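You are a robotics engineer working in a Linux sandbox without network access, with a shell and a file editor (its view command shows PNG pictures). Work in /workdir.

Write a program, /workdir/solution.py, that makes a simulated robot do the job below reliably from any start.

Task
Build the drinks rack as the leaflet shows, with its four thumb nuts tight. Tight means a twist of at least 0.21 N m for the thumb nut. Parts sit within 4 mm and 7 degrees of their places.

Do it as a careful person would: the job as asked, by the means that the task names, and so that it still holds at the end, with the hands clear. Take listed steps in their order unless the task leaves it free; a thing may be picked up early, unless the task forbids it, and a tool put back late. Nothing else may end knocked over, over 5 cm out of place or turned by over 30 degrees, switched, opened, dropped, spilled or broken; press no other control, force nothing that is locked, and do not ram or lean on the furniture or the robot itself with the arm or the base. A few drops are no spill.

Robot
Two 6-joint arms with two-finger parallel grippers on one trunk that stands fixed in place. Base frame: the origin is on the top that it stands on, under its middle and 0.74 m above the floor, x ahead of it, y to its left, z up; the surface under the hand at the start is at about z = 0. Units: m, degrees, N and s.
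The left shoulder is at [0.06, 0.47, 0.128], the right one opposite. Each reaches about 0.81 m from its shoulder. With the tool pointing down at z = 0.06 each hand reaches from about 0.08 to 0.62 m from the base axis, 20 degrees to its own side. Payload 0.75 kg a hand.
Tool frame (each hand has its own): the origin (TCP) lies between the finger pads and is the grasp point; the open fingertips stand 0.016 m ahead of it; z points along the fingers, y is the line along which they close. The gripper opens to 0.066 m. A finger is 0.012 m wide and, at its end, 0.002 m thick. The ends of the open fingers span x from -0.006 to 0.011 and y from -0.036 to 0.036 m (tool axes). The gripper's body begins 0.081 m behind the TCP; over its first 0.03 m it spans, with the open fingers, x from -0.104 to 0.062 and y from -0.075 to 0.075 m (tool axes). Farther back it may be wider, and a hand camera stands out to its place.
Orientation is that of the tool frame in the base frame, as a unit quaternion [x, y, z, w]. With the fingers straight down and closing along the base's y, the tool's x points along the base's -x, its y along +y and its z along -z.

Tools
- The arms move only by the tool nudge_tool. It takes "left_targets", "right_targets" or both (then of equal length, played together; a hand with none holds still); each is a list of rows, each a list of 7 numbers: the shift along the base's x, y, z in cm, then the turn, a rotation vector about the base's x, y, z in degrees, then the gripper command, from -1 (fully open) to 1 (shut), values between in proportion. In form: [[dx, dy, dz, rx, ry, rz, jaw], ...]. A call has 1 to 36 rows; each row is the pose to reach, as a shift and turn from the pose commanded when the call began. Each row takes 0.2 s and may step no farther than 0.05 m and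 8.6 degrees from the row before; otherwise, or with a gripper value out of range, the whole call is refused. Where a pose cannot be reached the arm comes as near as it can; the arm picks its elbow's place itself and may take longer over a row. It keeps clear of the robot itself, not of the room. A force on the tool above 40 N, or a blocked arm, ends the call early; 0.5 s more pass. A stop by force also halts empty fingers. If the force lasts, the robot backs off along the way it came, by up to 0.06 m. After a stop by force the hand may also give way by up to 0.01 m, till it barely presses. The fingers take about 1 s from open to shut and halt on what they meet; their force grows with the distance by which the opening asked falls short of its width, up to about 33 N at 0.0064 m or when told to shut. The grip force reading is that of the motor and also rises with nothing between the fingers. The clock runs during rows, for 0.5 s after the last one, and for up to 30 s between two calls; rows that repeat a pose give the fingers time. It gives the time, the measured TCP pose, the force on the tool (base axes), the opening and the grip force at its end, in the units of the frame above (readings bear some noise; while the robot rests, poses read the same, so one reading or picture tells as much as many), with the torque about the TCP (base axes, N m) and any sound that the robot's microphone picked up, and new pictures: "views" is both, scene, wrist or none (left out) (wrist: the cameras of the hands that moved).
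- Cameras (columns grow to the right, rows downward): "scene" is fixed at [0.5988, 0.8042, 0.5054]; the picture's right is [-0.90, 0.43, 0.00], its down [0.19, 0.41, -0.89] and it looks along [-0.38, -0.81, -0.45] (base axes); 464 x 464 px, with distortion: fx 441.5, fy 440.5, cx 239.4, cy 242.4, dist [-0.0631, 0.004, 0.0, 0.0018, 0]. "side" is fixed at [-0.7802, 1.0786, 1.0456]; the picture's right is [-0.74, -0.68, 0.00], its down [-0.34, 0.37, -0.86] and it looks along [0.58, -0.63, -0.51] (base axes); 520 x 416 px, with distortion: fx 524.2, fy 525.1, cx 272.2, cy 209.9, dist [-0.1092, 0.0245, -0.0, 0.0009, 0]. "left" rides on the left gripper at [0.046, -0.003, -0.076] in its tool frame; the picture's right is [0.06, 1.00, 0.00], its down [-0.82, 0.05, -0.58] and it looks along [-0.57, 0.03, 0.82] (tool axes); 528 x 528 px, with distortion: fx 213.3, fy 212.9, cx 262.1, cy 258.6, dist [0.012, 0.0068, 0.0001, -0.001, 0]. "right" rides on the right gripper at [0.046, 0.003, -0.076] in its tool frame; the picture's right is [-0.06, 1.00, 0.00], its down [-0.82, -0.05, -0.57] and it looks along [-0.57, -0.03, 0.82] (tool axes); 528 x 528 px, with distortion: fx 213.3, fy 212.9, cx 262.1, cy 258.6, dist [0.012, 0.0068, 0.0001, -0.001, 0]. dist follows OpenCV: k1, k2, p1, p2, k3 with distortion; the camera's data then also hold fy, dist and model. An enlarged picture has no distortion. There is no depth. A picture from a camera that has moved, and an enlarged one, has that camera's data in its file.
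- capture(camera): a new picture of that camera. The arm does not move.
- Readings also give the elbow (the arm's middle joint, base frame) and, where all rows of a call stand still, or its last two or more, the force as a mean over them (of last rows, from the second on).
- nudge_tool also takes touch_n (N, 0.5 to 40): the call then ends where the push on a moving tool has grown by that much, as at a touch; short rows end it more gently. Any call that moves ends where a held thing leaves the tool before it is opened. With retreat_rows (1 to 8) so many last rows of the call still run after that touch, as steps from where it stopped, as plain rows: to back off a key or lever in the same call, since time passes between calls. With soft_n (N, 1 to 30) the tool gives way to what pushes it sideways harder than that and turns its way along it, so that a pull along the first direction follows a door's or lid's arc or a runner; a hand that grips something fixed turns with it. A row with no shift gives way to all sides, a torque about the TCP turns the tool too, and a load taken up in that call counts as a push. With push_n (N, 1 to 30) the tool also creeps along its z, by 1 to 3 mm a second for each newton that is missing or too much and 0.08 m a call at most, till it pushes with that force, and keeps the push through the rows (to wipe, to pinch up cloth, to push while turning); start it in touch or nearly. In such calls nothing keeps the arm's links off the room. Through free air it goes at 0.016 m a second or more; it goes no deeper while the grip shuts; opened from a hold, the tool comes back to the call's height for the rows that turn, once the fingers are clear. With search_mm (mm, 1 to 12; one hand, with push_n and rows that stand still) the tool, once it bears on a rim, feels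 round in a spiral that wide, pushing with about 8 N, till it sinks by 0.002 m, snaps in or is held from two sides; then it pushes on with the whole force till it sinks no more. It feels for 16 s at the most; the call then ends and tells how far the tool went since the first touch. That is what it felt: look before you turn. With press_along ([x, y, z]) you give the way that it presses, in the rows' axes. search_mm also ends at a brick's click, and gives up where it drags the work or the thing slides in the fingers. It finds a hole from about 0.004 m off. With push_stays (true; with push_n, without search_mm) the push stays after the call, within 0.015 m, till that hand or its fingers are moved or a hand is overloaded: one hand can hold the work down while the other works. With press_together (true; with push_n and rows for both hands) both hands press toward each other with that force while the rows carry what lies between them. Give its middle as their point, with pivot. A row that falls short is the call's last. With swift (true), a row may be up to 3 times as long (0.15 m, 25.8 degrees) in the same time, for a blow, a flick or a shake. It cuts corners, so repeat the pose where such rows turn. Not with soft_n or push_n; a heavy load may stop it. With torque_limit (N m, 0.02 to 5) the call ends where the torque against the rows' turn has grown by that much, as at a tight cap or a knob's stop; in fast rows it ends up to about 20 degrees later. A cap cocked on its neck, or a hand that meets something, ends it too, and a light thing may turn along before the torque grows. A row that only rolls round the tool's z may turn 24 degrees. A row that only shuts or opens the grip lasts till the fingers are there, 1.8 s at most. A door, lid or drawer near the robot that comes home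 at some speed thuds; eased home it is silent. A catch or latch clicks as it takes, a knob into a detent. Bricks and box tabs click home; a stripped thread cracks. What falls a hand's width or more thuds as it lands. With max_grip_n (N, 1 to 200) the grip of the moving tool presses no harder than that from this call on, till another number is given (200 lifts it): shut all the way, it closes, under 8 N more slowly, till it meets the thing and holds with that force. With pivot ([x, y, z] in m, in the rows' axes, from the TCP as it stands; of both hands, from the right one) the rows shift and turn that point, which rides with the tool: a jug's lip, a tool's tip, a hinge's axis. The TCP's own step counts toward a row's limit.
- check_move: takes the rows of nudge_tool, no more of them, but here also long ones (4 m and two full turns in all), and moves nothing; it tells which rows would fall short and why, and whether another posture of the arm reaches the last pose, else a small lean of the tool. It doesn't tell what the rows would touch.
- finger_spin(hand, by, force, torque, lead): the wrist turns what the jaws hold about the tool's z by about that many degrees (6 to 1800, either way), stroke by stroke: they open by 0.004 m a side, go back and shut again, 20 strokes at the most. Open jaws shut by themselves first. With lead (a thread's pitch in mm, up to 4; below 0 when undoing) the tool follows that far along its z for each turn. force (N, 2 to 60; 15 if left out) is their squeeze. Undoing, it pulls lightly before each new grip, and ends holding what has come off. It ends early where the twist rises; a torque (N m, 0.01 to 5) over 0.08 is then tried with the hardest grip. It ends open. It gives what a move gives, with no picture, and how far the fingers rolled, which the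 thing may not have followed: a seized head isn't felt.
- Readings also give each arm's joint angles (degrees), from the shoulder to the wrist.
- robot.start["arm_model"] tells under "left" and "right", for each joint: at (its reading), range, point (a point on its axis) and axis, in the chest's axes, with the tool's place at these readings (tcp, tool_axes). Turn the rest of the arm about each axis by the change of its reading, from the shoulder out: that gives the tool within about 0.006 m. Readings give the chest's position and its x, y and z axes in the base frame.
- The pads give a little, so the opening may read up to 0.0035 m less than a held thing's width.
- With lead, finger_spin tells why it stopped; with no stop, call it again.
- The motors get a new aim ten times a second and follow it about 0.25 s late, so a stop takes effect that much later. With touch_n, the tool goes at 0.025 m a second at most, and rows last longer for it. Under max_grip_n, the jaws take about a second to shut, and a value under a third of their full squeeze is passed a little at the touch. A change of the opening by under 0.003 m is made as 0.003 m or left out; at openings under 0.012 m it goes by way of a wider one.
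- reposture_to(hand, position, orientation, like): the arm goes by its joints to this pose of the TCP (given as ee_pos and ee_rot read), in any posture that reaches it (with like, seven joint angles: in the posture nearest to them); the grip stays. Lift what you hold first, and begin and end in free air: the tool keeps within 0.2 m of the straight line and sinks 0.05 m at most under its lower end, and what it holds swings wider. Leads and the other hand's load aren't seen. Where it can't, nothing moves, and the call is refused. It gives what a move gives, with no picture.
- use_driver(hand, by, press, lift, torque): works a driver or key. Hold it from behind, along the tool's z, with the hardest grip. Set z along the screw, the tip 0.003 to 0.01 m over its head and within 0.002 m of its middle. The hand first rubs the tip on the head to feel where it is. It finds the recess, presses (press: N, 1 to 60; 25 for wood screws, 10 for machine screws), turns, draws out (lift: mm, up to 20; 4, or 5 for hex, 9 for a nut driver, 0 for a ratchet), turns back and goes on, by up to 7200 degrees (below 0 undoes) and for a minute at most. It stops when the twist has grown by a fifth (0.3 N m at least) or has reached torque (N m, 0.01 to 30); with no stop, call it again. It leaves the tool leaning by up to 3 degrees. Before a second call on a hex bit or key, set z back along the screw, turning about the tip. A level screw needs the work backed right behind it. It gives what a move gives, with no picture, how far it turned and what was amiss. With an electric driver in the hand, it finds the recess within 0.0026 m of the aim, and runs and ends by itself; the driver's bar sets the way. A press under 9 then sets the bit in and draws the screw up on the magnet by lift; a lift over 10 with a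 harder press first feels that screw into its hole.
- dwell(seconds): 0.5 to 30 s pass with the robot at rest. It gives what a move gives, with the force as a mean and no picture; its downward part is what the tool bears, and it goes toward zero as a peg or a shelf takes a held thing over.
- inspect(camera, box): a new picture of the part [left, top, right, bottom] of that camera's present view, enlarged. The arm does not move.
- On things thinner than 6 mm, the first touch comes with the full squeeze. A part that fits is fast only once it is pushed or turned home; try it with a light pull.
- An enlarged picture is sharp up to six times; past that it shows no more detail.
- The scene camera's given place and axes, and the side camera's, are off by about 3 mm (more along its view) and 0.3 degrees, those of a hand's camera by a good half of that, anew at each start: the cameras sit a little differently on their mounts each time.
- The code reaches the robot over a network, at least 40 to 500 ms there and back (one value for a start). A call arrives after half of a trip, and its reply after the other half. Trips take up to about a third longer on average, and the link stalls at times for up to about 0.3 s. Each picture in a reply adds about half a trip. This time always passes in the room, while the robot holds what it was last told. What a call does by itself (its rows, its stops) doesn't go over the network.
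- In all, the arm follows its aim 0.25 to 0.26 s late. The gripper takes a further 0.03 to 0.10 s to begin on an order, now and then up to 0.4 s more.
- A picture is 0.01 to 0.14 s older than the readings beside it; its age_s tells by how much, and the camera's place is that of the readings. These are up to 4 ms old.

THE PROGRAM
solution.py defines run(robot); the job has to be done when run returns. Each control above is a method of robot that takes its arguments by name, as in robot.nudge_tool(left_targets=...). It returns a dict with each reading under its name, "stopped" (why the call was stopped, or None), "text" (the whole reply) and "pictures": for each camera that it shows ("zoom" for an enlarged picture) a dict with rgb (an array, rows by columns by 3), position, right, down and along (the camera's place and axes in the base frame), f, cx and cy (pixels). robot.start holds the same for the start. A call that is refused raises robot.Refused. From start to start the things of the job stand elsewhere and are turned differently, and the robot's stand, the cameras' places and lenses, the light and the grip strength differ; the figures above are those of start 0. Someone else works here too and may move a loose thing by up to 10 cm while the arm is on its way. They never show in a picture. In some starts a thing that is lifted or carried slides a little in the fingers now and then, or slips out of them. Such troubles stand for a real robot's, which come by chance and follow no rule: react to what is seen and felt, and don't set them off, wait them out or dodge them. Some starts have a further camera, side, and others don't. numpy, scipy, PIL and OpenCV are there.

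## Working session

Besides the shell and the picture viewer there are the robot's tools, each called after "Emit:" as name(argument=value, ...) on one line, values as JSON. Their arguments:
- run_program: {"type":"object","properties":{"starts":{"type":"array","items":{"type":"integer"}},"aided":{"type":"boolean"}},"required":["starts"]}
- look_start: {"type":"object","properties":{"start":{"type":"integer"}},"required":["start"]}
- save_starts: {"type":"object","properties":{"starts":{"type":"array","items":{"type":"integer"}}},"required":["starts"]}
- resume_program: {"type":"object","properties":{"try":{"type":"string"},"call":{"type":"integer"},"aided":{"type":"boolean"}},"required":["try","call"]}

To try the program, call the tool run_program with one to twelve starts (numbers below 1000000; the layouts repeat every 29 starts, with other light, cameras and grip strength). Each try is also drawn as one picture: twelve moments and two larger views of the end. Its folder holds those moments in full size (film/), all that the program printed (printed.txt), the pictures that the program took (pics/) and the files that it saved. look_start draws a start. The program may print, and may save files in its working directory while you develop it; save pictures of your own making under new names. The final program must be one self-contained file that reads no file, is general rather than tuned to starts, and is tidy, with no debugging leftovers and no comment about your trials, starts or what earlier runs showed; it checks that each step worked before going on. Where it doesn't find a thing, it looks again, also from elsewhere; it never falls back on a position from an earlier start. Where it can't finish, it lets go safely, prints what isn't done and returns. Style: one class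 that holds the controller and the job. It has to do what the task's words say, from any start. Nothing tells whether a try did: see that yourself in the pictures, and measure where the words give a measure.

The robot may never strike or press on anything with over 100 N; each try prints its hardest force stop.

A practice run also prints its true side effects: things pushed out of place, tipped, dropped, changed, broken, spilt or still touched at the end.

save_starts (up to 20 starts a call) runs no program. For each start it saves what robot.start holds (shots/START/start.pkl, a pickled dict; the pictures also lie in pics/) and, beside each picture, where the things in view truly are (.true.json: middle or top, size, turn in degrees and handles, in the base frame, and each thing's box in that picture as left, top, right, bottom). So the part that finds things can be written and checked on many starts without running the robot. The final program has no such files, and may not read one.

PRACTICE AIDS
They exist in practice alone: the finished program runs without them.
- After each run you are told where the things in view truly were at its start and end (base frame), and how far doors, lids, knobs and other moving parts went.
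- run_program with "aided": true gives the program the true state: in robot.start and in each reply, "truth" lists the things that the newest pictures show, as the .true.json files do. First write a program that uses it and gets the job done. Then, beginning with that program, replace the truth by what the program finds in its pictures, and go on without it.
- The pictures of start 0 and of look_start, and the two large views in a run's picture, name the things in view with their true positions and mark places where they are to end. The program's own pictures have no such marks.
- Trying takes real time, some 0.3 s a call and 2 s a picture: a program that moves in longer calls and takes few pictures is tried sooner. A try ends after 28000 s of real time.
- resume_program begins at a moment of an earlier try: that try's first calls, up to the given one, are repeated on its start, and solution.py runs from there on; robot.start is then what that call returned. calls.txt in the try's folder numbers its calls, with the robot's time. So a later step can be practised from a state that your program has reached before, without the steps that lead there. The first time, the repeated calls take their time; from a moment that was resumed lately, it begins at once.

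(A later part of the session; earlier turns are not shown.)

```bash
cd /workdir/dev; cat skills.py
```

```text
from search import *
U = np.array([1000] * 3 + [1 / DEG] * 3)

# Doubt on a part's pose between the pads, and what is added to it because the part may slide there.
GRIPPED = np.array([1 * MM, .35 * MM, 1.3 * MM, .6 * DEG, 1.7 * DEG, .9 * DEG])
SLIDING = np.array([3 * MM, .1 * MM, 4 * MM, .15 * DEG, 5 * DEG, .15 * DEG])
SEATED = doubts(1, 1, 1.5, 1.5)
# Tool poses from which the left hand (and, mirrored, the right) looks over the table: place, yaw and tilt.
LOOKOUTS = (((.34, .38, .32), 0, 0), ((.29, .14, .30), -30, 5), ((.36, .12, .26), -90, 10), ((.20, .10, .30), -70, 0),
            ((.24, .24, .30), -160, -5), ((.22, .28, .32), 0, -10), ((.44, .30, .27), -10, 5), ((.34, .44, .30), 70, 0))
SIGHT = spin(1, -12 * DEG)[:, 2]
# Flat parts show badly to the hand that holds them, so the other hand looks at their face: its axis.
FACES = dict(divider=1, sign=0, deck=2)
# Thumb nuts: the height of one that bears on the deck, its thread's pitch, the wrist's sweep in a stroke,
# and the rise in the wrist's torque (N m) that is aimed at.
NUT_SEAT, PITCH, SWEEP, TIGHT = (FLOOR - 1.2) * MM, 1 * MM, 290 * DEG, .28


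class Skills(Search):
    def travel(self, arm, q):
        """Takes the arm to the posture q through free air."""
        if arm.lost or arm.aim is None:
            self.reposture(arm, arm.q)
        corners = None if q is None else self.route(arm, q)
        if corners is None:
            raise RuntimeError('there is no clear way')
        path, step = [arm.q], .04 if self.held(arm) is None else .028
        for corner in corners:
            path += self.between(path[-1], corner, step)
        if not self.follow(arm, path[1:-1] + [q + share * (path[-2] - q) for share in (.4, .12, 0)]):
            raise RuntimeError('the arm was stopped on its way')

    def park(self, arm):
        q = self.posture(arm, pose(arm.shoulder + (.24, -.03 * np.sign(arm.shoulder[1]), .19), pointing(0, 0)))
        if np.abs(q - arm.q).max() > .1:
            self.travel(arm, q)

    def glide(self, arm, T, step=.008, **options):
        """Takes the tool straight to T, or leaned as little as it takes to get there."""
        T = self.eased(arm, T)
        path = None if T is None else self.line(arm, self.where(arm), T, step)
        if path is None:
            raise RuntimeError('a place is out of reach')
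        return self.follow(arm, path, **options)

    def miss(self, arm, T, point):
        """How far a point (in the tool's frame) and the tool's axes are from where they are with the tool at T."""
        now = self.where(arm)
        return np.r_[apply(now, point) - apply(T, point), turn_of(now @ inverse(T))]

    def line_up(self, arm, T, back, point, within=.7 * MM, turned=.8 * DEG):
        """Nears T from the side of back in short steps, so that no joint turns round, until it ends in line."""
        for attempt in range(3):
            for distance in (.015, .010, .005, 0)[attempt == 0:]:
                self.glide(arm, pose(distance * back) @ T)
            miss = self.miss(arm, self.eased(arm, T), point)
            self.log('  lined up', miss * U)
            if np.linalg.norm(np.cross(miss[:3], back)) < within and np.linalg.norm(miss[3:]) < turned:
                return

    def set_fingers(self, arm, opening):
        arm.opening = float(np.clip(opening, 0, FULL_OPEN))
        self.follow(arm, [arm.q] * 6, free=False)

    # ------------------------------------------------------------ looking

    def go_and_see(self, arm, targets, distance, tilts=(0, 20, 40), face=np.zeros(3)):
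        """Takes a free hand to where its camera has the best sight of some things or points, and of a face."""
        centre = np.mean([(t if isinstance(t, np.ndarray) else self.corners(t)).mean(0) for t in targets], 0)
        room, choices = self.obstacles(arm), []
        for yaw, tilt, away in product(range(0, 360, 20), tilts, (distance, distance * 1.3)):
            axes = pointing(yaw * DEG, tilt * DEG)
            T = pose(centre - axes @ (away * SIGHT + arm.mount[:3, 3]), axes)
            q = self.posture(arm, T, 3 * DEG)
            if q is not None and self.clearance(arm, q, room, FULL_OPEN) > .03:
                sight = sum(self.seen(arm, T, target) for target in targets) + abs(axes @ SIGHT @ face)
                choices.append((sight - away - .02 * np.abs(q - arm.q).sum(), q))
        for _, q in sorted(choices, key=lambda choice: -choice[0])[:3]:
            if self.route(arm, q) is not None:
                arm.opening = FULL_OPEN
                self.travel(arm, q)
                return True
        return False

    def nearest_arm(self, point):
        return self.left if point[1] > 0 else self.right

    def survey(self, wanted, thorough=False):
        """Looks from one place after another, until the wanted things are known."""
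        def found():
            return all(self.known(thing) for thing in wanted)

        for thing, distance in product(wanted, (.24, .34)):
            if thing.T is None and thing.last is not None:
                arm = self.nearest_arm(thing.last)
                ring = np.array([thing.last * [1, 1, 0] + spin(2, a) @ (.07, 0, .01) for a in np.arange(8) * np.pi / 4])
                self.park(self.other(arm))
                if self.go_and_see(arm, [ring], distance):
                    self.look_round(arm)
        for jitter, arm in product((0, 1), self.arms):
            side = np.sign(arm.shoulder[1])
            for k, (place, yaw, tilt) in enumerate(LOOKOUTS):
                if found() and not (thorough and not jitter and k < 5):
                    break
                T = pose(np.multiply(place, (1, side, 1)), pointing((side * yaw + 35 * jitter) * DEG, tilt * DEG))
                q = self.posture(arm, T)
                self.park(self.other(arm))
                if q is not None and self.clearance(arm, q, self.obstacles(arm), FULL_OPEN) > .015:
                    arm.opening = FULL_OPEN
                    self.travel(arm, q)
                    self.look_round(arm)
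        if not found():
            raise RuntimeError('not found: ' + ', '.join(thing.kind for thing in wanted if not self.known(thing)))

    def gauge(self, arm, thing, view=None):
        """Measures how a thing sits in the fingers, where it may have slid down."""
        if view is None:
            view = self.photograph(arm, self.corners(thing), .02)
        self.loosen(thing, SLIDING, pose(PAD))
        down = -self.where(arm)[2, :3] * [1, 0, 1]
        lengths = dict(nut=(.006,), deck=(.007,)).get(thing.kind, (.007, .014, .021, .028))
        if thing is self.deck:
            self.loosen(thing, doubts(0, 0, .5, .5), pose(PAD))
        self.measure(view, thing, [pose(down * length) @ thing.T for length in lengths], enough=.8)
        self.log('check', thing)
        self.log('  in hand', untwist(thing.T @ arm.grip.T, PAD) * U)

    def surroundings(self, parent, slot):
        """Points round a place on the rack."""
        if np.abs(slot[:2, 3]).max() < MM:
            return apply(self.where(parent), np.array([(*at, z) for at in CORNERS for z in (46, 90, 130)]) * MM)
        ticks = (-.05, 0, .05)
        return apply(self.where(parent), np.clip(slot[:3, 3] + list(product(ticks, ticks, (.008,))),
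                                                 parent.shape.low, parent.shape.high))

    def take_aim(self, eye, arm, thing, parent, near):
        """Measures a held thing and the part of the rack that it goes into."""
        if parent is not None and thing is not self.deck:
            self.track(self.photograph(arm, near, .03), parent)
        if eye is arm:
            self.gauge(arm, thing)
            return
        view = self.photograph(eye, np.r_[near, self.corners(thing)], .02)
        self.track(view, parent)
        for post in self.things:
            if thing is self.deck and post.kind == 'post':
                self.measure(view, post)
        self.gauge(arm, thing, view)
        self.measure(self.photograph(arm, self.corners(thing), .02), thing)
        self.log('  in hand 2', untwist(thing.T @ arm.grip.T, PAD) * U)

    # ------------------------------------------------------------ handling

    def locate(self, arm, thing):
        """Measures a thing that is about to be taken; drops it from what is known if it isn't there."""
        self.loosen(thing, doubts(2.5, .2, .3, 4) if thing.parent is None else doubts(.4, .1, .3, .3))
        view = self.photograph(arm, self.corners(thing), .03)
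        if thing.parent is not None:
            self.track(view, thing.parent)
        if not self.measure(view, thing, least=.5):
            self.lose(thing)
            raise RuntimeError(f'the {thing.kind} is not where it was')
        self.log('check', thing)

    def pick(self, arm, thing, grip):
        T, room = self.where(thing) @ grip.T, self.obstacles(arm, both=False)
        arm.opening, arm.grip = FULL_OPEN, grip
        for back in ((-15, 0, -70), (0, 0, -70), (15, 0, -60), (0, 0, -45), (0, 0, -30)):
            above = self.eased(arm, T @ pose(np.array(back) * MM))
            q = None if above is None else self.posture(arm, above)
            if q is not None and self.clearance(arm, q, room, FULL_OPEN) > 4 * MM:
                break
        self.travel(arm, q)
        self.locate(arm, thing)
        T = self.where(thing) @ grip.T
        arm.opening = self.fits(arm, T, grip, self.obstacles(arm, [thing], both=False)) or grip.width + .01
        self.glide(arm, T @ pose((0, 0, -.028)))
        if thing.parent is None:
            self.locate(arm, thing)
            T = self.where(thing) @ grip.T
        self.line_up(arm, T @ pose((0, 0, -.006)), -T[:3, 2], PAD, within=1.2 * MM, turned=1.5 * DEG)
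        self.glide(arm, T, free=False)
        self.set_fingers(arm, 0)
        self.log('  gripped', arm.width, arm.squeeze, self.miss(arm, T, PAD) * U)
        if not self.holds(arm):
            raise RuntimeError(f'the fingers missed the {thing.kind}')
        off = untwist(inverse(self.where(arm)) @ T, PAD) * [1, 0, 1, 0, 1, 0]
        thing.origin = thing.parent, thing.T
        self.believe(thing, twist(off, PAD) @ inverse(grip.T), GRIPPED, arm, pose(PAD))
        self.glide(arm, raised(T, DEPTH[thing.kind]), .006, free=False)
        self.glide(arm, raised(T, DEPTH[thing.kind] + .025), .012)
        if thing.kind not in ('divider', 'sign'):
            self.gauge(arm, thing)

    def let_go(self, arm):
        self.set_fingers(arm, max(arm.opening, arm.width + .013))
        self.glide(arm, self.where(arm) @ pose((0, 0, -.03)), free=False)
        self.glide(arm, self.where(arm) @ pose((0, 0, -.035)), .015, free=False)

    def put(self, arm, thing, parent, slot):
        """Sets a held thing into its slot on parent, or down on the table, and lets go of it."""
        depth, eye, drift = DEPTH[thing.kind], arm, np.zeros(3)
        near = None if parent is None else self.surroundings(parent, slot)
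        fine = (.4 * MM, .2 * DEG) if thing is self.deck else (.7 * MM, 1 * DEG)

        def tool(height):
            return pose(drift + height * UP) @ self.where(parent) @ slot @ inverse(thing.T)

        def miss():
            return self.miss(arm, tool(0), thing.T[:3, 3])

        def short():
            feet = np.c_[CORNERS, [FLOOR] * 4] * MM if thing is self.deck else np.zeros((1, 3))
            return max(self.miss(arm, tool(0), point)[2] for point in apply(thing.T, feet))

        hover = self.eased(arm, tool(depth + .028))
        self.travel(arm, None if hover is None else self.posture(arm, hover))
        for attempt in range(5):
            if eye is arm and parent is not None and (thing.kind in FACES or attempt == 2):
                face = self.where(thing)[:3, FACES[thing.kind]] if thing.kind in FACES else np.zeros(3)
                distance = .12 + .45 * np.ptp(self.corners(thing), axis=0).max()
                if self.go_and_see(self.other(arm), [thing, near], distance, (25, 38, 50), face):
                    eye = self.other(arm)
            self.take_aim(eye, arm, thing, parent, near)
            if eye is not arm:
                self.glide(arm, tool(depth + .018))
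                self.take_aim(eye, arm, thing, parent, near)
            if parent is not None:
                self.line_up(arm, tool(depth + .004), UP, thing.T[:3, 3], *fine)
            for push in (None, -5 * UP):
                self.glide(arm, tool(max(depth - .007, 0)), .004, free=False, push=push)
                self.log('  entered', miss() * U, self.reply[arm.name + '_ft_force'])
                if miss()[2] < depth - .003:
                    self.glide(arm, tool(0), .005, push=-4 * UP)
                    self.log('  seated', miss() * U, self.reply[arm.name + '_ft_force'])
                    break
            self.take_aim(eye, arm, thing, parent, near)
            self.log('  short', miss() * U)
            if short() < (.009 if thing is self.deck else .003):
                break
            drift = np.clip(drift + miss()[:3], -1.5 * MM, 1.5 * MM) * [1, 1, 0] * (attempt % 2 == 0)
            self.glide(arm, tool(depth + .028), free=False)
        else:
            raise RuntimeError(f'the {thing.kind} does not go in')
        self.believe(thing, slot, SEATED, parent)
        self.let_go(arm)
        self.confirm(thing, eye)

    def confirm(self, thing, eye=None):
        """Makes sure that a thing sits where it is believed to; looks from elsewhere before it says otherwise."""
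        parent, slot, seen = thing.parent, thing.T, None
        for distance in (None, .15, .22)[eye is None:]:
            self.believe(thing, slot, SEATED, parent)
            if distance is not None:
                eye = self.nearest_arm(self.where(thing)[:3, 3])
                self.park(self.other(eye))
                if not self.go_and_see(eye, [thing], distance):
                    continue
            view = self.photograph(eye, self.corners(thing), .03)
            if parent is not None:
                self.track(view, parent)
            if self.measure(view, thing):
                off, seen = untwist(inverse(slot) @ thing.T, (thing.shape.low + thing.shape.high) / 2), thing.T
                self.log('check', thing)
                self.log('  placed', off * U)
                if parent is None or max(np.hypot(*off[:2]), off[2]) < 3.2 * MM and np.linalg.norm(off[3:]) < 6 * DEG:
                    return
        if seen is None:
            self.lose(thing)
        else:
            self.believe(thing, seen, SEATED, parent)
        raise RuntimeError(f'the {thing.kind} does not sit in its place')

    # ------------------------------------------------------------ nuts

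    def roll(self, arm, angle, step=6 * DEG, **options):
        """Turns the wrist alone until it reads angle. False if it was stopped."""
        angles = np.linspace(arm.q[5], angle, int(abs(angle - arm.q[5]) / step) + 2)[1:]
        return self.follow(arm, [np.r_[arm.q[:5], a] for a in angles], free=False, **options)

    def wrist_torque(self, arm):
        return -self.where(arm)[:3, 2] @ self.reply[arm.name + '_ft_torque']

    def grip_nut(self, arm, nut):
        """Takes hold of a nut on its stud, with the wrist turned back."""
        def tool(height):
            foot = self.where(nut)[:3, 3] + max(NUT_SEAT + 2 * MM - nut.T[2, 3], 0) * UP
            axes = pointing(np.arctan2(*(foot - arm.shoulder)[1::-1]), 0) @ spin(2, -SWEEP / 2)
            return pose(foot + (height + .0125) * UP - axes @ (2.5 * MM, 0, PAD[2]), axes)

        arm.opening = NUT_WIDTH + .024
        if np.linalg.norm(self.miss(arm, tool(0), PAD)[:3]) > .03:
            self.travel(arm, self.posture(arm, self.eased(arm, tool(.04))))
            self.glide(arm, tool(.012))
        else:
            self.glide(arm, raised(self.where(arm), .012), free=False)
            self.roll(arm, -SWEEP / 2, 16 * DEG)
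        self.loosen(self.base, doubts(.8, 0, 0, .2))
        self.loosen(nut, doubts(.3, .4, .5, 0))
        view = self.photograph(arm, self.corners(nut), .02)
        if not self.measure(view, nut, least=.45):
            self.track(view, self.deck)
            if not self.measure(view, nut, least=.45):
                raise RuntimeError('a nut does not show on its stud')
        for attempt in range(4):
            self.glide(arm, tool(.004 * (attempt == 0)), .004)
            if attempt and np.abs(self.miss(arm, tool(0), PAD)[:3]).max() < 1.3 * MM:
                break
        self.set_fingers(arm, 0)
        self.log('  SCREW height', round(nut.T[2, 3] * 1000 - FLOOR, 2), 'miss', self.miss(arm, tool(0), PAD) * U, arm.width, arm.squeeze)

    def wrench(self, arm, nut):
        """One stroke on a gripped nut; gives the highest twist that it bore.

        Near the deck the wrist goes in small steps, as its torque is only read well at rest."""
        slack = (nut.T[2, 3] - NUT_SEAT - .6 * MM) / PITCH * 2 * np.pi
        start, width, twists = arm.q[5], arm.width, [0]
        while arm.q[5] < SWEEP / 2 - 5 * DEG and self.holds(arm) and arm.width > width - MM:
            free = min(start + slack, SWEEP / 2)
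            if len(twists) > 1 and twists[-1] < .07 and free > arm.q[5] + 20 * DEG:
                if not self.roll(arm, free, torque_limit=.1):
                    slack = 0
                    continue
                arm.idle.append(self.wrist_torque(arm))
            else:
                self.roll(arm, arm.q[5] + (12 if twists[-1] < .07 else 6 if twists[-1] < .18 else 4) * DEG)
            twists.append(self.wrist_torque(arm) - np.median(arm.idle))
            if twists[-1] > TIGHT - .05:
                self.take_readings(self.robot.dwell(seconds=.5))
                twists[-1] = (twists[-1] + self.wrist_torque(arm) - np.median(arm.idle)) / 2
            self.log('    twist', round((arm.q[5] - start) / DEG), round(twists[-1], 3), arm.width, np.round(self.reply[arm.name + '_ft_force'], 0), round(np.median(arm.idle), 3))
            if twists[-1] > TIGHT or max(twists[:-2], default=0) > max(.18, *twists[-2:]):
                break
        nut.T = raised(nut.T, -PITCH * (arm.q[5] - start) / (2 * np.pi))
        self.set_fingers(arm, NUT_WIDTH + .024)
        return max(twists)

    def tighten(self, arm, nut):
        """Runs a nut down its stud and pulls it tight, to the aim or else twice as hard as the fingers can."""
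        hard = 0
        for _ in range(14):
            self.grip_nut(arm, nut)
            most = self.wrench(arm, nut)
            hard += most > TIGHT - .04
            if (most > TIGHT or hard > 1) and nut.T[2, 3] < NUT_SEAT + 1.5 * MM:
                self.let_go(arm)
                return
        raise RuntimeError('a nut does not get tight')
```

```bash
cd /workdir/dev; cat plan.py; cat job.py
```

```text
from core import *

# ---------------------------------------------------------------- room taken up by an arm

def finger_points():
    """Points on one shut finger (on the side of +y), in the tool's frame."""
    points = []
    for z in np.linspace(16, -80, 13):
        low, high, inner, outer = (np.interp(-z, (-16, 40, 61, 82), row) for row in
                                   ((-2, -16, -21, -22), (10, 21, 28, 22), (0, 5, 5, 5), (2.5, 24, 28, 29)))
        points += [(x, y, z) for x in np.linspace(low, high, 2 if z > -8 else 4) for y in (inner, outer)]
    return np.array(points) * MM


FINGER_POINTS = finger_points()
# Balls (x, y, z, radius) round the gripper's body, in the tool's frame, and round the arm's links.
BODY_BALLS = np.array([(x, y, -95, 18) for x in (-12, 12) for y in range(-63, 64, 18)]
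                      + [(x, y, z, 21) for x, z in ((-96, -110), (-74, -118), (-50, -122)) for y in (-10, 10)]
                      + [(48, 0, -85, 17), (32, 0, -92, 15), (0, 0, -130, 38), (0, 0, -160, 42), (0, 0, -195, 52)]) * MM
FOREARM_BALLS = np.array([(x, 0, 0, 48 if x > 170 or x < 40 else 32) for x in range(0, 300, 35)]) * MM
UPPER_BALLS = np.array([(0, 0, z, 42) for z in range(60, 301, 40)]) * MM

TAG_COLOURS = ('green', 'blue', 'purple', 'red', 'orange', 'yellow')
PAD = np.array([3.5, 0, 8]) * MM
JOINT_REACH = np.array([.5, .5, .45, .25, .25, .18])
# Ways to grip: the part's axis along which the fingers close, its width there, the point down to
# which the fingertips go (mm), and how much less the grip is liked.
GRIPS = dict(
    divider=[(1, 5, (0, 0, 16), 0), (1, 5, (22, 0, 16), 1), (1, 5, (-22, 0, 16), 1), (1, 5, (0, 0, 26), 1)],
    post=[(axis, 20, (0, 0, z), cost) for axis in (0, 1) for z, cost in ((120, .5), (100, 0), (78, .2))],
    sign=[(0, 5, (0, 0, 18), 0), (0, 5, (0, 0, 32), 1)],
    deck=[(1, 12, (2, y, FLOOR + .8), 0) for y in (43, -43)],
    **{colour: [(0, 12, (0, 0, 11), 0), (1, 36, (0, 0, 11), 1.)] for colour in TAG_COLOURS})
NUT_WIDTH = 28.3 * MM
TURNS = dict(post=4, sign=1, deck=1, nut=6)
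DEPTH = dict(divider=.012, sign=.012, post=.028, deck=.016, nut=.007, **{colour: .008 for colour in TAG_COLOURS})


def grips_for(kind):
    """Tool poses in the part's frame."""
    if kind == 'nut':
        axes = [(pointing(yaw * DEG, tilt * DEG), tilt) for yaw in range(0, 360, 20) for tilt in (0, 20, 35)]
        return [Record(T=pose(.011 * UP - R @ PAD, R), width=NUT_WIDTH, cost=tilt / 30, tilt=tilt) for R, tilt in axes]
    grips = []
    for axis, width, point, cost in GRIPS[kind]:
        for yaw in (0, 180):
            for tilt in range(-80, 81, 10):
                axes = pointing((yaw + 90 * (1 - axis)) * DEG, tilt * DEG)
                pad = (np.array(point) + (8 * np.cos(tilt * DEG) + 5.5 * np.sin(abs(tilt) * DEG)) * UP) * MM
                grips.append(Record(T=pose(pad - axes @ PAD, axes), width=width * MM, tilt=tilt,
                                    cost=cost + (tilt / 40) ** 2 * (1 if tilt > 0 else 1.5)))
    return grips


def hull_points(form):
    """Points along the edges of a shape's boxes."""
    points = []
    for low, high in form.boxes:
        ticks = [np.linspace(a, b, int((b - a) / .02) + 2) for a, b in zip(low, high)]
        grid = np.stack(np.meshgrid(*ticks), -1).reshape(-1, 3)
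        points.append(grid[((grid == low) | (grid == high)).sum(1) >= 2])
    return np.concatenate(points)


class Planner(Core):
    def furnish(self):
        for arm in self.arms:
            self.new_thing('pedestal', pose(arm.shoulder * [1, 1, 0]), np.zeros(6))
        self.new_thing('mast', pose(axes=spin(1, -15.5 * DEG)), np.zeros(6))
        self.random = np.random.default_rng(0)
        self.grips = {kind: grips_for(kind) for kind in DEPTH}

    def balls(self, arm, q, opening, load=None):
        """Balls round the hand with its load, the forearm and the upper arm."""
        frames = self.frames(arm, q)
        finger = FINGER_POINTS + (0, opening / 2, 0)
        points = np.r_[finger, finger * [1, -1, 1], np.zeros((0, 3)) if load is None else load]
        hand = np.r_[np.c_[points, np.full(len(points), MM)], BODY_BALLS]
        return [np.c_[apply(frames[link], balls[:, :3]), balls[:, 3]]
                for link, balls in ((6, hand), (2, FOREARM_BALLS), (1, UPPER_BALLS))]

    def load(self, arm):
        thing = self.held(arm)
        return None if thing is None else apply(thing.T, hull_points(thing.shape))

    def obstacles(self, arm, ignore=(), both=True):
        """What this arm has to keep clear of: the boxes of all things and, with both, the other arm."""
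        skipped = list(ignore) + self.family(arm) + ([] if both else self.family(self.other(arm)))
        shapes = [(SHAPES[kind], np.eye(4)) for kind in ('table', 'room')]
        shapes += [(thing.shape, self.where(thing)) for thing in self.things if not any(thing is t for t in skipped)]
        if self.base.T is None or self.tray.T is None:
            shapes.append((SHAPES['clutter'], np.eye(4)))
        other = self.other(arm)
        return Record(centres=np.concatenate([apply(T, form.boxes.mean(1)) for form, T in shapes]),
                      axes=np.concatenate([np.tile(T[:3, :3], (len(form.boxes), 1, 1)) for form, T in shapes]),
                      halves=np.concatenate([(form.boxes[:, 1] - form.boxes[:, 0]) / 2 for form, _ in shapes]),
                      balls=np.concatenate(self.balls(other, other.q, other.width))[::1] if both else None)

    @staticmethod
    def gap(balls, room):
        """The least distance from the balls to the boxes, if it is under 5 cm."""
        middle = (balls[:, :3].min(0) + balls[:, :3].max(0)) / 2
        radius = (np.linalg.norm(balls[:, :3] - middle, axis=1) + balls[:, 3]).max()
        outside = np.abs(np.einsum('bi,bij->bj', middle - room.centres, room.axes)) - room.halves
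        near = np.linalg.norm(np.maximum(outside, 0), axis=1) < radius + .05
        if not near.any():
            return .05
        outside = np.abs((balls[:, :3] - room.centres[near, None]) @ room.axes[near]) - room.halves[near, None]
        return min(.05, (np.sqrt((np.maximum(outside, 0) ** 2).sum(2).min(0)) - balls[:, 3]).min())

    def clearance(self, arm, q, room, opening, load=None):
        hand, forearm, upper = self.balls(arm, q, opening, load)
        gap = min(self.gap(balls, room) for balls in (hand, forearm, upper[2:]))
        pairs = [(hand, upper)]
        if room.balls is not None:
            pairs.append((np.r_[hand[::3], hand[-len(BODY_BALLS):], forearm, upper], room.balls[::2]))
        for a, b in pairs:
            gap = min(gap, (cdist(a[:, :3], b[:, :3]) - a[:, 3:] - b[:, 3]).min() - .02)
        return gap

    # ------------------------------------------------------------ paths

    def line(self, arm, start, end, step=.01, margin=0.):
        """Postures that take the tool straight from start to end, or None."""
        motion = untwist(end @ inverse(start), start[:3, 3])
        count = int(max(np.linalg.norm(motion[:3]) / step, np.linalg.norm(motion[3:]) / (6 * DEG))) + 1
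        path = [self.posture(arm, twist(motion * (k + 1) / count, start[:3, 3]) @ start, margin) for k in range(count)]
        if any(q is None for q in path) or np.abs(np.diff(path, axis=0)).max(initial=0) > 1:
            return None
        return path

    @staticmethod
    def between(a, b, step):
        """Postures on the straight way in joint space, about step metres apart."""
        count = int(np.linalg.norm((b - a) * JOINT_REACH) / step) + 1
        return [a + (b - a) * (k + 1) / count for k in range(count)]

    def detours(self, arm, goal):
        """Postures by way of which the arm may get to goal: at first those just over the straight way."""
        start, end = (self.frames(arm, q)[6] for q in (arm.q, goal))
        poses = [raised(T, height) for height in (.03, .06, .1, .14, .18, .22) for T in (start, end)]
        for spread in np.linspace(.5, 3, 240):
            along, turned = self.random.uniform(-.1, 1.1, 2)
            place = start[:3, 3] + along * (end - start)[:3, 3] + self.random.normal(size=3) * .04 * spread
            place[2] = max(start[2, 3], end[2, 3]) + self.random.uniform(-.02, .08) * spread
            poses.append(pose(place, turn(turned * turn_of(end @ inverse(start))) @ start[:3, :3]))
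        for k, T in enumerate(poses):
            T = self.eased(arm, T, 12)
            if T is not None:
                yield self.posture(arm, T)
            if k > 60:
                q = arm.q + (goal - arm.q) * self.random.uniform(-.1, 1.1, 6)
                q += (self.random.normal(size=6) * [.15, .2, .2, .15, .15, .15] - [0, .2, .1, 0, 0, 0]) * k / 100
                yield np.clip(q, JOINT_LOW, JOINT_HIGH)

    def route(self, arm, goal):
        """Corners of a short clear way through joint space to the posture goal, or None."""
        room, load, opening = self.obstacles(arm), self.load(arm), max(arm.opening, arm.width)
        ends = [(q, self.clearance(arm, q, room, opening, load)) for q in (arm.q, goal)]
        stops = [arm.q, goal]

        def free(q):
            wanted = min([.022] + [gap - MM + .02 * np.abs(q - end).max() for end, gap in ends])
            return self.clearance(arm, q, room, opening, load) > wanted

        @cache
        def joined(a, b):
            way = self.between(stops[a], stops[b], .015)
            return all(free(way[k]) for k in np.argsort([-(k & -k) for k in range(1, len(way) + 1)]))

        detours = filter(free, self.detours(arm, goal))
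        for count in (0, 35, 90):
            stops += islice(detours, count)
            spans = cdist(stops * JOINT_REACH, stops * JOINT_REACH) + .02
            queue, reached = [(0, 0, [0])], set()
            while queue:
                _, length, way = heappop(queue)
                if way[-1] in reached or len(way) > 1 and not joined(*way[-2:]):
                    continue
                if way[-1] == 1:
                    return [stops[k] for k in way[1:]]
                reached.add(way[-1])
                for k, span in enumerate(spans[way[-1]]):
                    heappush(queue, (length + span + spans[k, 1], length + span, way + [k]))
        return None

    # ------------------------------------------------------------ choosing grips

    def eased(self, arm, T, most=25):
        """T, leaned away from the shoulder as far as it takes to reach it; None if that is more than most."""
        axis = unit(np.cross(T[:3, 3] - arm.shoulder, UP))
        for lean in range(0, most + 1):
            leaned = pose(T[:3, 3], turn(axis * lean * DEG) @ T[:3, :3])
            if self.posture(arm, leaned, 2 * DEG) is not None:
                return leaned
        return None

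    def strain(self, arm, T, kind):
        """How awkward it is to set a part in, or take it out, with the tool at T; infinite if the arm can't."""
        q = self.posture(arm, T, 3 * DEG)
        if q is None:
            return np.inf
        above = self.eased(arm, raised(T, DEPTH[kind] + .004), 4) if kind == 'nut' else raised(T, DEPTH[kind] + .03)
        higher = None if above is None else self.posture(arm, above, 2 * DEG)
        if higher is None or np.abs(q - higher).max() > 1:
            return np.inf
        q = q / DEG
        return ((q[3] / 70) ** 2 + (q[5] / 200) ** 2 + (max(0, 40 - q[4]) / 20) ** 2 + (max(0, -35 - q[2]) / 20) ** 2
                + (max(0, q[2] - 60) / 20) ** 2)

    def fits(self, arm, T, grip, room):
        """The widest of the usual openings with which the hand is clear at T and on its way out, or None."""
        poses = [self.eased(arm, P) for P in (T, raised(T, .04), T @ pose((0, 0, -.03)))]
        if all(P is not None for P in poses):
            for spare in (.018, .010):
                opening = min(grip.width + spare, FULL_OPEN)
                if all(self.clearance(arm, self.posture(arm, P), room, opening) > 0 for P in poses):
                    return opening
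        return None

    def options(self, thing, places):
        """The arms and grips that reach a thing at any of the places, the easiest first."""
        found = [Record(arm=arm, grip=grip, place=T, cost=grip.cost + self.strain(arm, T @ grip.T, thing.kind))
                 for grip in self.grips[thing.kind] for T in places if (T @ grip.T)[2, 2] < -.3 for arm in self.arms]
        return sorted((option for option in found if np.isfinite(option.cost)), key=lambda option: option.cost)

    def plan(self, thing, goals):
        """An arm, a grip and the pose to take the thing to: one of the goals, or else a halt on the way."""
        rooms = {arm.name: self.obstacles(arm, [thing], both=False) for arm in self.arms}
        checked = {}

        def clear(option, place):
            key = (id(option.arm), id(option.grip), place.tobytes())
            if key not in checked:
                checked[key] = self.fits(option.arm, place @ option.grip.T, option.grip, rooms[option.arm.name])
            return checked[key] is not None

        here = self.where(thing)
        takes, puts = self.options(thing, [here]), self.options(thing, goals)
        puts = [put for put in puts if thing.kind != 'nut' or put.grip.tilt == 0]
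        pairs = sorted(((take, put) for take in takes for put in puts if take.arm is put.arm and take.grip is put.grip),
                       key=lambda pair: pair[0].cost + pair[1].cost)
        best = next((Record(arm=put.arm, grip=put.grip, place=put.place, cost=take.cost + put.cost, halt=False)
                     for take, put in pairs if clear(take, here) and clear(put, put.place)), None)
        if best is not None and best.cost < 9:
            return best
        takes = list(islice((take for take in takes if clear(take, here)), 12))
        puts = list(islice((put for put in puts if clear(put, put.place)), 12))
        for halt in islice(self.halts(thing), 150 if takes and puts else 0):
            legs = []
            for choices in (takes, puts):
                ranked = sorted(((option.cost + self.strain(option.arm, halt @ option.grip.T, thing.kind), option)
                                 for option in choices), key=lambda entry: entry[0])
                legs.append([entry for entry in ranked if np.isfinite(entry[0])])
            if all(legs) and (best is None or 6 + legs[0][0][0] + legs[1][0][0] < best.cost - .2):
                legs = [next((entry for entry in leg if clear(entry[1], halt)), None) for leg in legs]
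                if all(legs) and (best is None or 6 + legs[0][0] + legs[1][0] < best.cost):
                    take = legs[0][1]
                    best = Record(arm=take.arm, grip=take.grip, place=halt, cost=6 + legs[0][0] + legs[1][0], halt=True)
        return best

    def halts(self, thing):
        """Free poses on the table where a thing can be stood up, those between the arms first."""
        if thing.kind in ('divider', 'sign'):
            return
        room, points = self.obstacles(self.left, [thing], both=False), hull_points(thing.shape)
        for field in ('centres', 'axes', 'halves'):
            setattr(room, field, getattr(room, field)[1:])
        spots = [(x, y, 0) for x in np.arange(.08, .5, .03) for y in np.arange(-.42, .43, .03)]
        for spot in sorted(spots, key=lambda spot: np.hypot(spot[0] - .15, 2 * spot[1])):
            for yaw in range(0, 360, 90 if thing.kind == 'nut' else 30):
                T = pose(spot, spin(2, yaw * DEG))
                if self.gap(np.c_[apply(T, points), np.zeros(len(points))], room) > .025:
                    yield T
from skills import *


class Job(Skills):
    def __init__(self, robot):
        self.wake_up(robot)
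        self.furnish()
        self.troubles = (RuntimeError, robot.Refused)
        self.base, self.deck, self.tray, self.leaflet = map(self.new_thing, ('base', 'deck', 'tray', 'leaflet'))
        for kind, places in (('divider', TRAY_DIVIDERS), ('post', TRAY_POSTS), ('sign', [(0, 0)])):
            for at in places:
                self.new_thing(kind, pose(np.r_[at, 8] * MM), doubts(.5, .1, .3, .5), self.tray)
        for kind in TAG_COLOURS + ('nut',) * 4:
            self.new_thing(kind)
        self.write_steps()

    # ------------------------------------------------------------ the job

    def write_steps(self):
        base, deck = self.base, self.deck
        steps = ([(kind, base, (*at, FLOOR)) for kind, at in zip(TAG_COLOURS[:3], TAG_SLOTS)]
                 + [('divider', base, (*at, FLOOR)) for at in DIVIDER_SLOTS]
                 + [('post', base, (*at, FLOOR)) for at in CORNERS]
                 + [('deck', base, (0, 0, 153))]
                 + [('nut', deck, (*at, FLOOR + 6)) for at in CORNERS]
                 + [('sign', deck, (*SIGN_SLOT, FLOOR))]
                 + [('divider', deck, (*at, FLOOR)) for at in DIVIDER_SLOTS]
                 + [(kind, deck, (*at, FLOOR)) for kind, at in zip(TAG_COLOURS[3:], TAG_SLOTS)])
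        self.steps = [Record(kind=kind, parent=parent, slot=pose(np.array(at) * MM), thing=None, done=False)
                      for kind, parent, at in steps]

    def goals(self, step):
        turns = TURNS.get(step.kind, 2)
        return [self.where(step.parent) @ step.slot @ pose(axes=spin(2, 2 * np.pi * k / turns)) for k in range(turns)]

    def fetch(self, step):
        """Takes a spare part to the step's place, or to a halt on its way there."""
        spare = [thing for thing in self.everything
                 if thing.kind == step.kind and not any(thing is other.thing for other in self.steps)]
        self.survey([step.parent] + spare)
        plans = [(self.plan(thing, self.goals(step)), thing) for thing in spare]
        plans = [(plan, thing) for plan, thing in plans if plan is not None]
        if not plans:
            raise RuntimeError(f'the {step.kind} is out of reach')
        plan, thing = min(plans, key=lambda entry: entry[0].cost)
        self.log('PLAN', thing.kind, plan.arm.name, 'tilt', plan.grip.tilt, round(plan.grip.width, 3), round(plan.cost, 1), plan.halt, self.where(thing)[:3, 3] * 1000, plan.place[:3, 3] * 1000)
        parent = None if plan.halt else step.parent
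        slot = inverse(self.where(parent)) @ plan.place
        try:
            self.park(self.other(plan.arm))
            self.pick(plan.arm, thing, plan.grip)
            self.put(plan.arm, thing, parent, slot)
        except self.troubles:
            plan.grip.cost += .7
            raise
        if not plan.halt:
            step.thing, step.arm = thing, plan.arm

    def carry_out(self, step):
        if step.thing is None:
            self.fetch(step)
        if step.thing is not None:
            if step.kind == 'nut':
                self.tighten(step.arm, step.thing)
            step.done = True

    def recover(self):
        """After a mishap: puts back what a hand holds, draws the hands back and doubts where the plates are."""
        for arm in self.arms:
            thing = self.held(arm)
            try:
                if thing is not None:
                    self.put(arm, thing, *thing.origin)
            except self.troubles as trouble:
                self.log('TROUBLE in recovery', trouble)
                if thing.parent is arm:
                    self.lose(thing)
            try:
                if self.clearance(arm, arm.q, self.obstacles(arm), arm.width) < .02 or arm.opening < .01:
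                    self.let_go(arm)
            except self.troubles as trouble:
                self.log('TROUBLE in recovery', trouble)
                arm.lost = True
        for thing in (self.base, self.tray):
            if thing.T is not None:
                self.loosen(thing, doubts(2, 0, 0, 1))

    def build(self):
        """Goes through the leaflet's steps in order, trying each again until it has worked."""
        surveyed = False
        for step in self.steps:
            for _ in range(8):
                if step.done:
                    break
                try:
                    if not surveyed:
                        surveyed = True
                        self.survey(self.everything, thorough=True)
                    self.carry_out(step)
                except self.troubles as trouble:
                    self.log('TROUBLE', trouble)
                    print(f'Trying again: {trouble}.')
                    self.recover()
            self.log('step')
            if not step.done:
                break
        for arm in self.arms:
            try:
                self.park(arm)
            except self.troubles as trouble:
                print(f'The {arm.name} hand stays where it is: {trouble}.')
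        left = [f'{step.kind} on the {step.parent.kind}' for step in self.steps if not step.done]
        print('Not done: ' + ', '.join(left) + '.' if left else 'The rack is built.')
```

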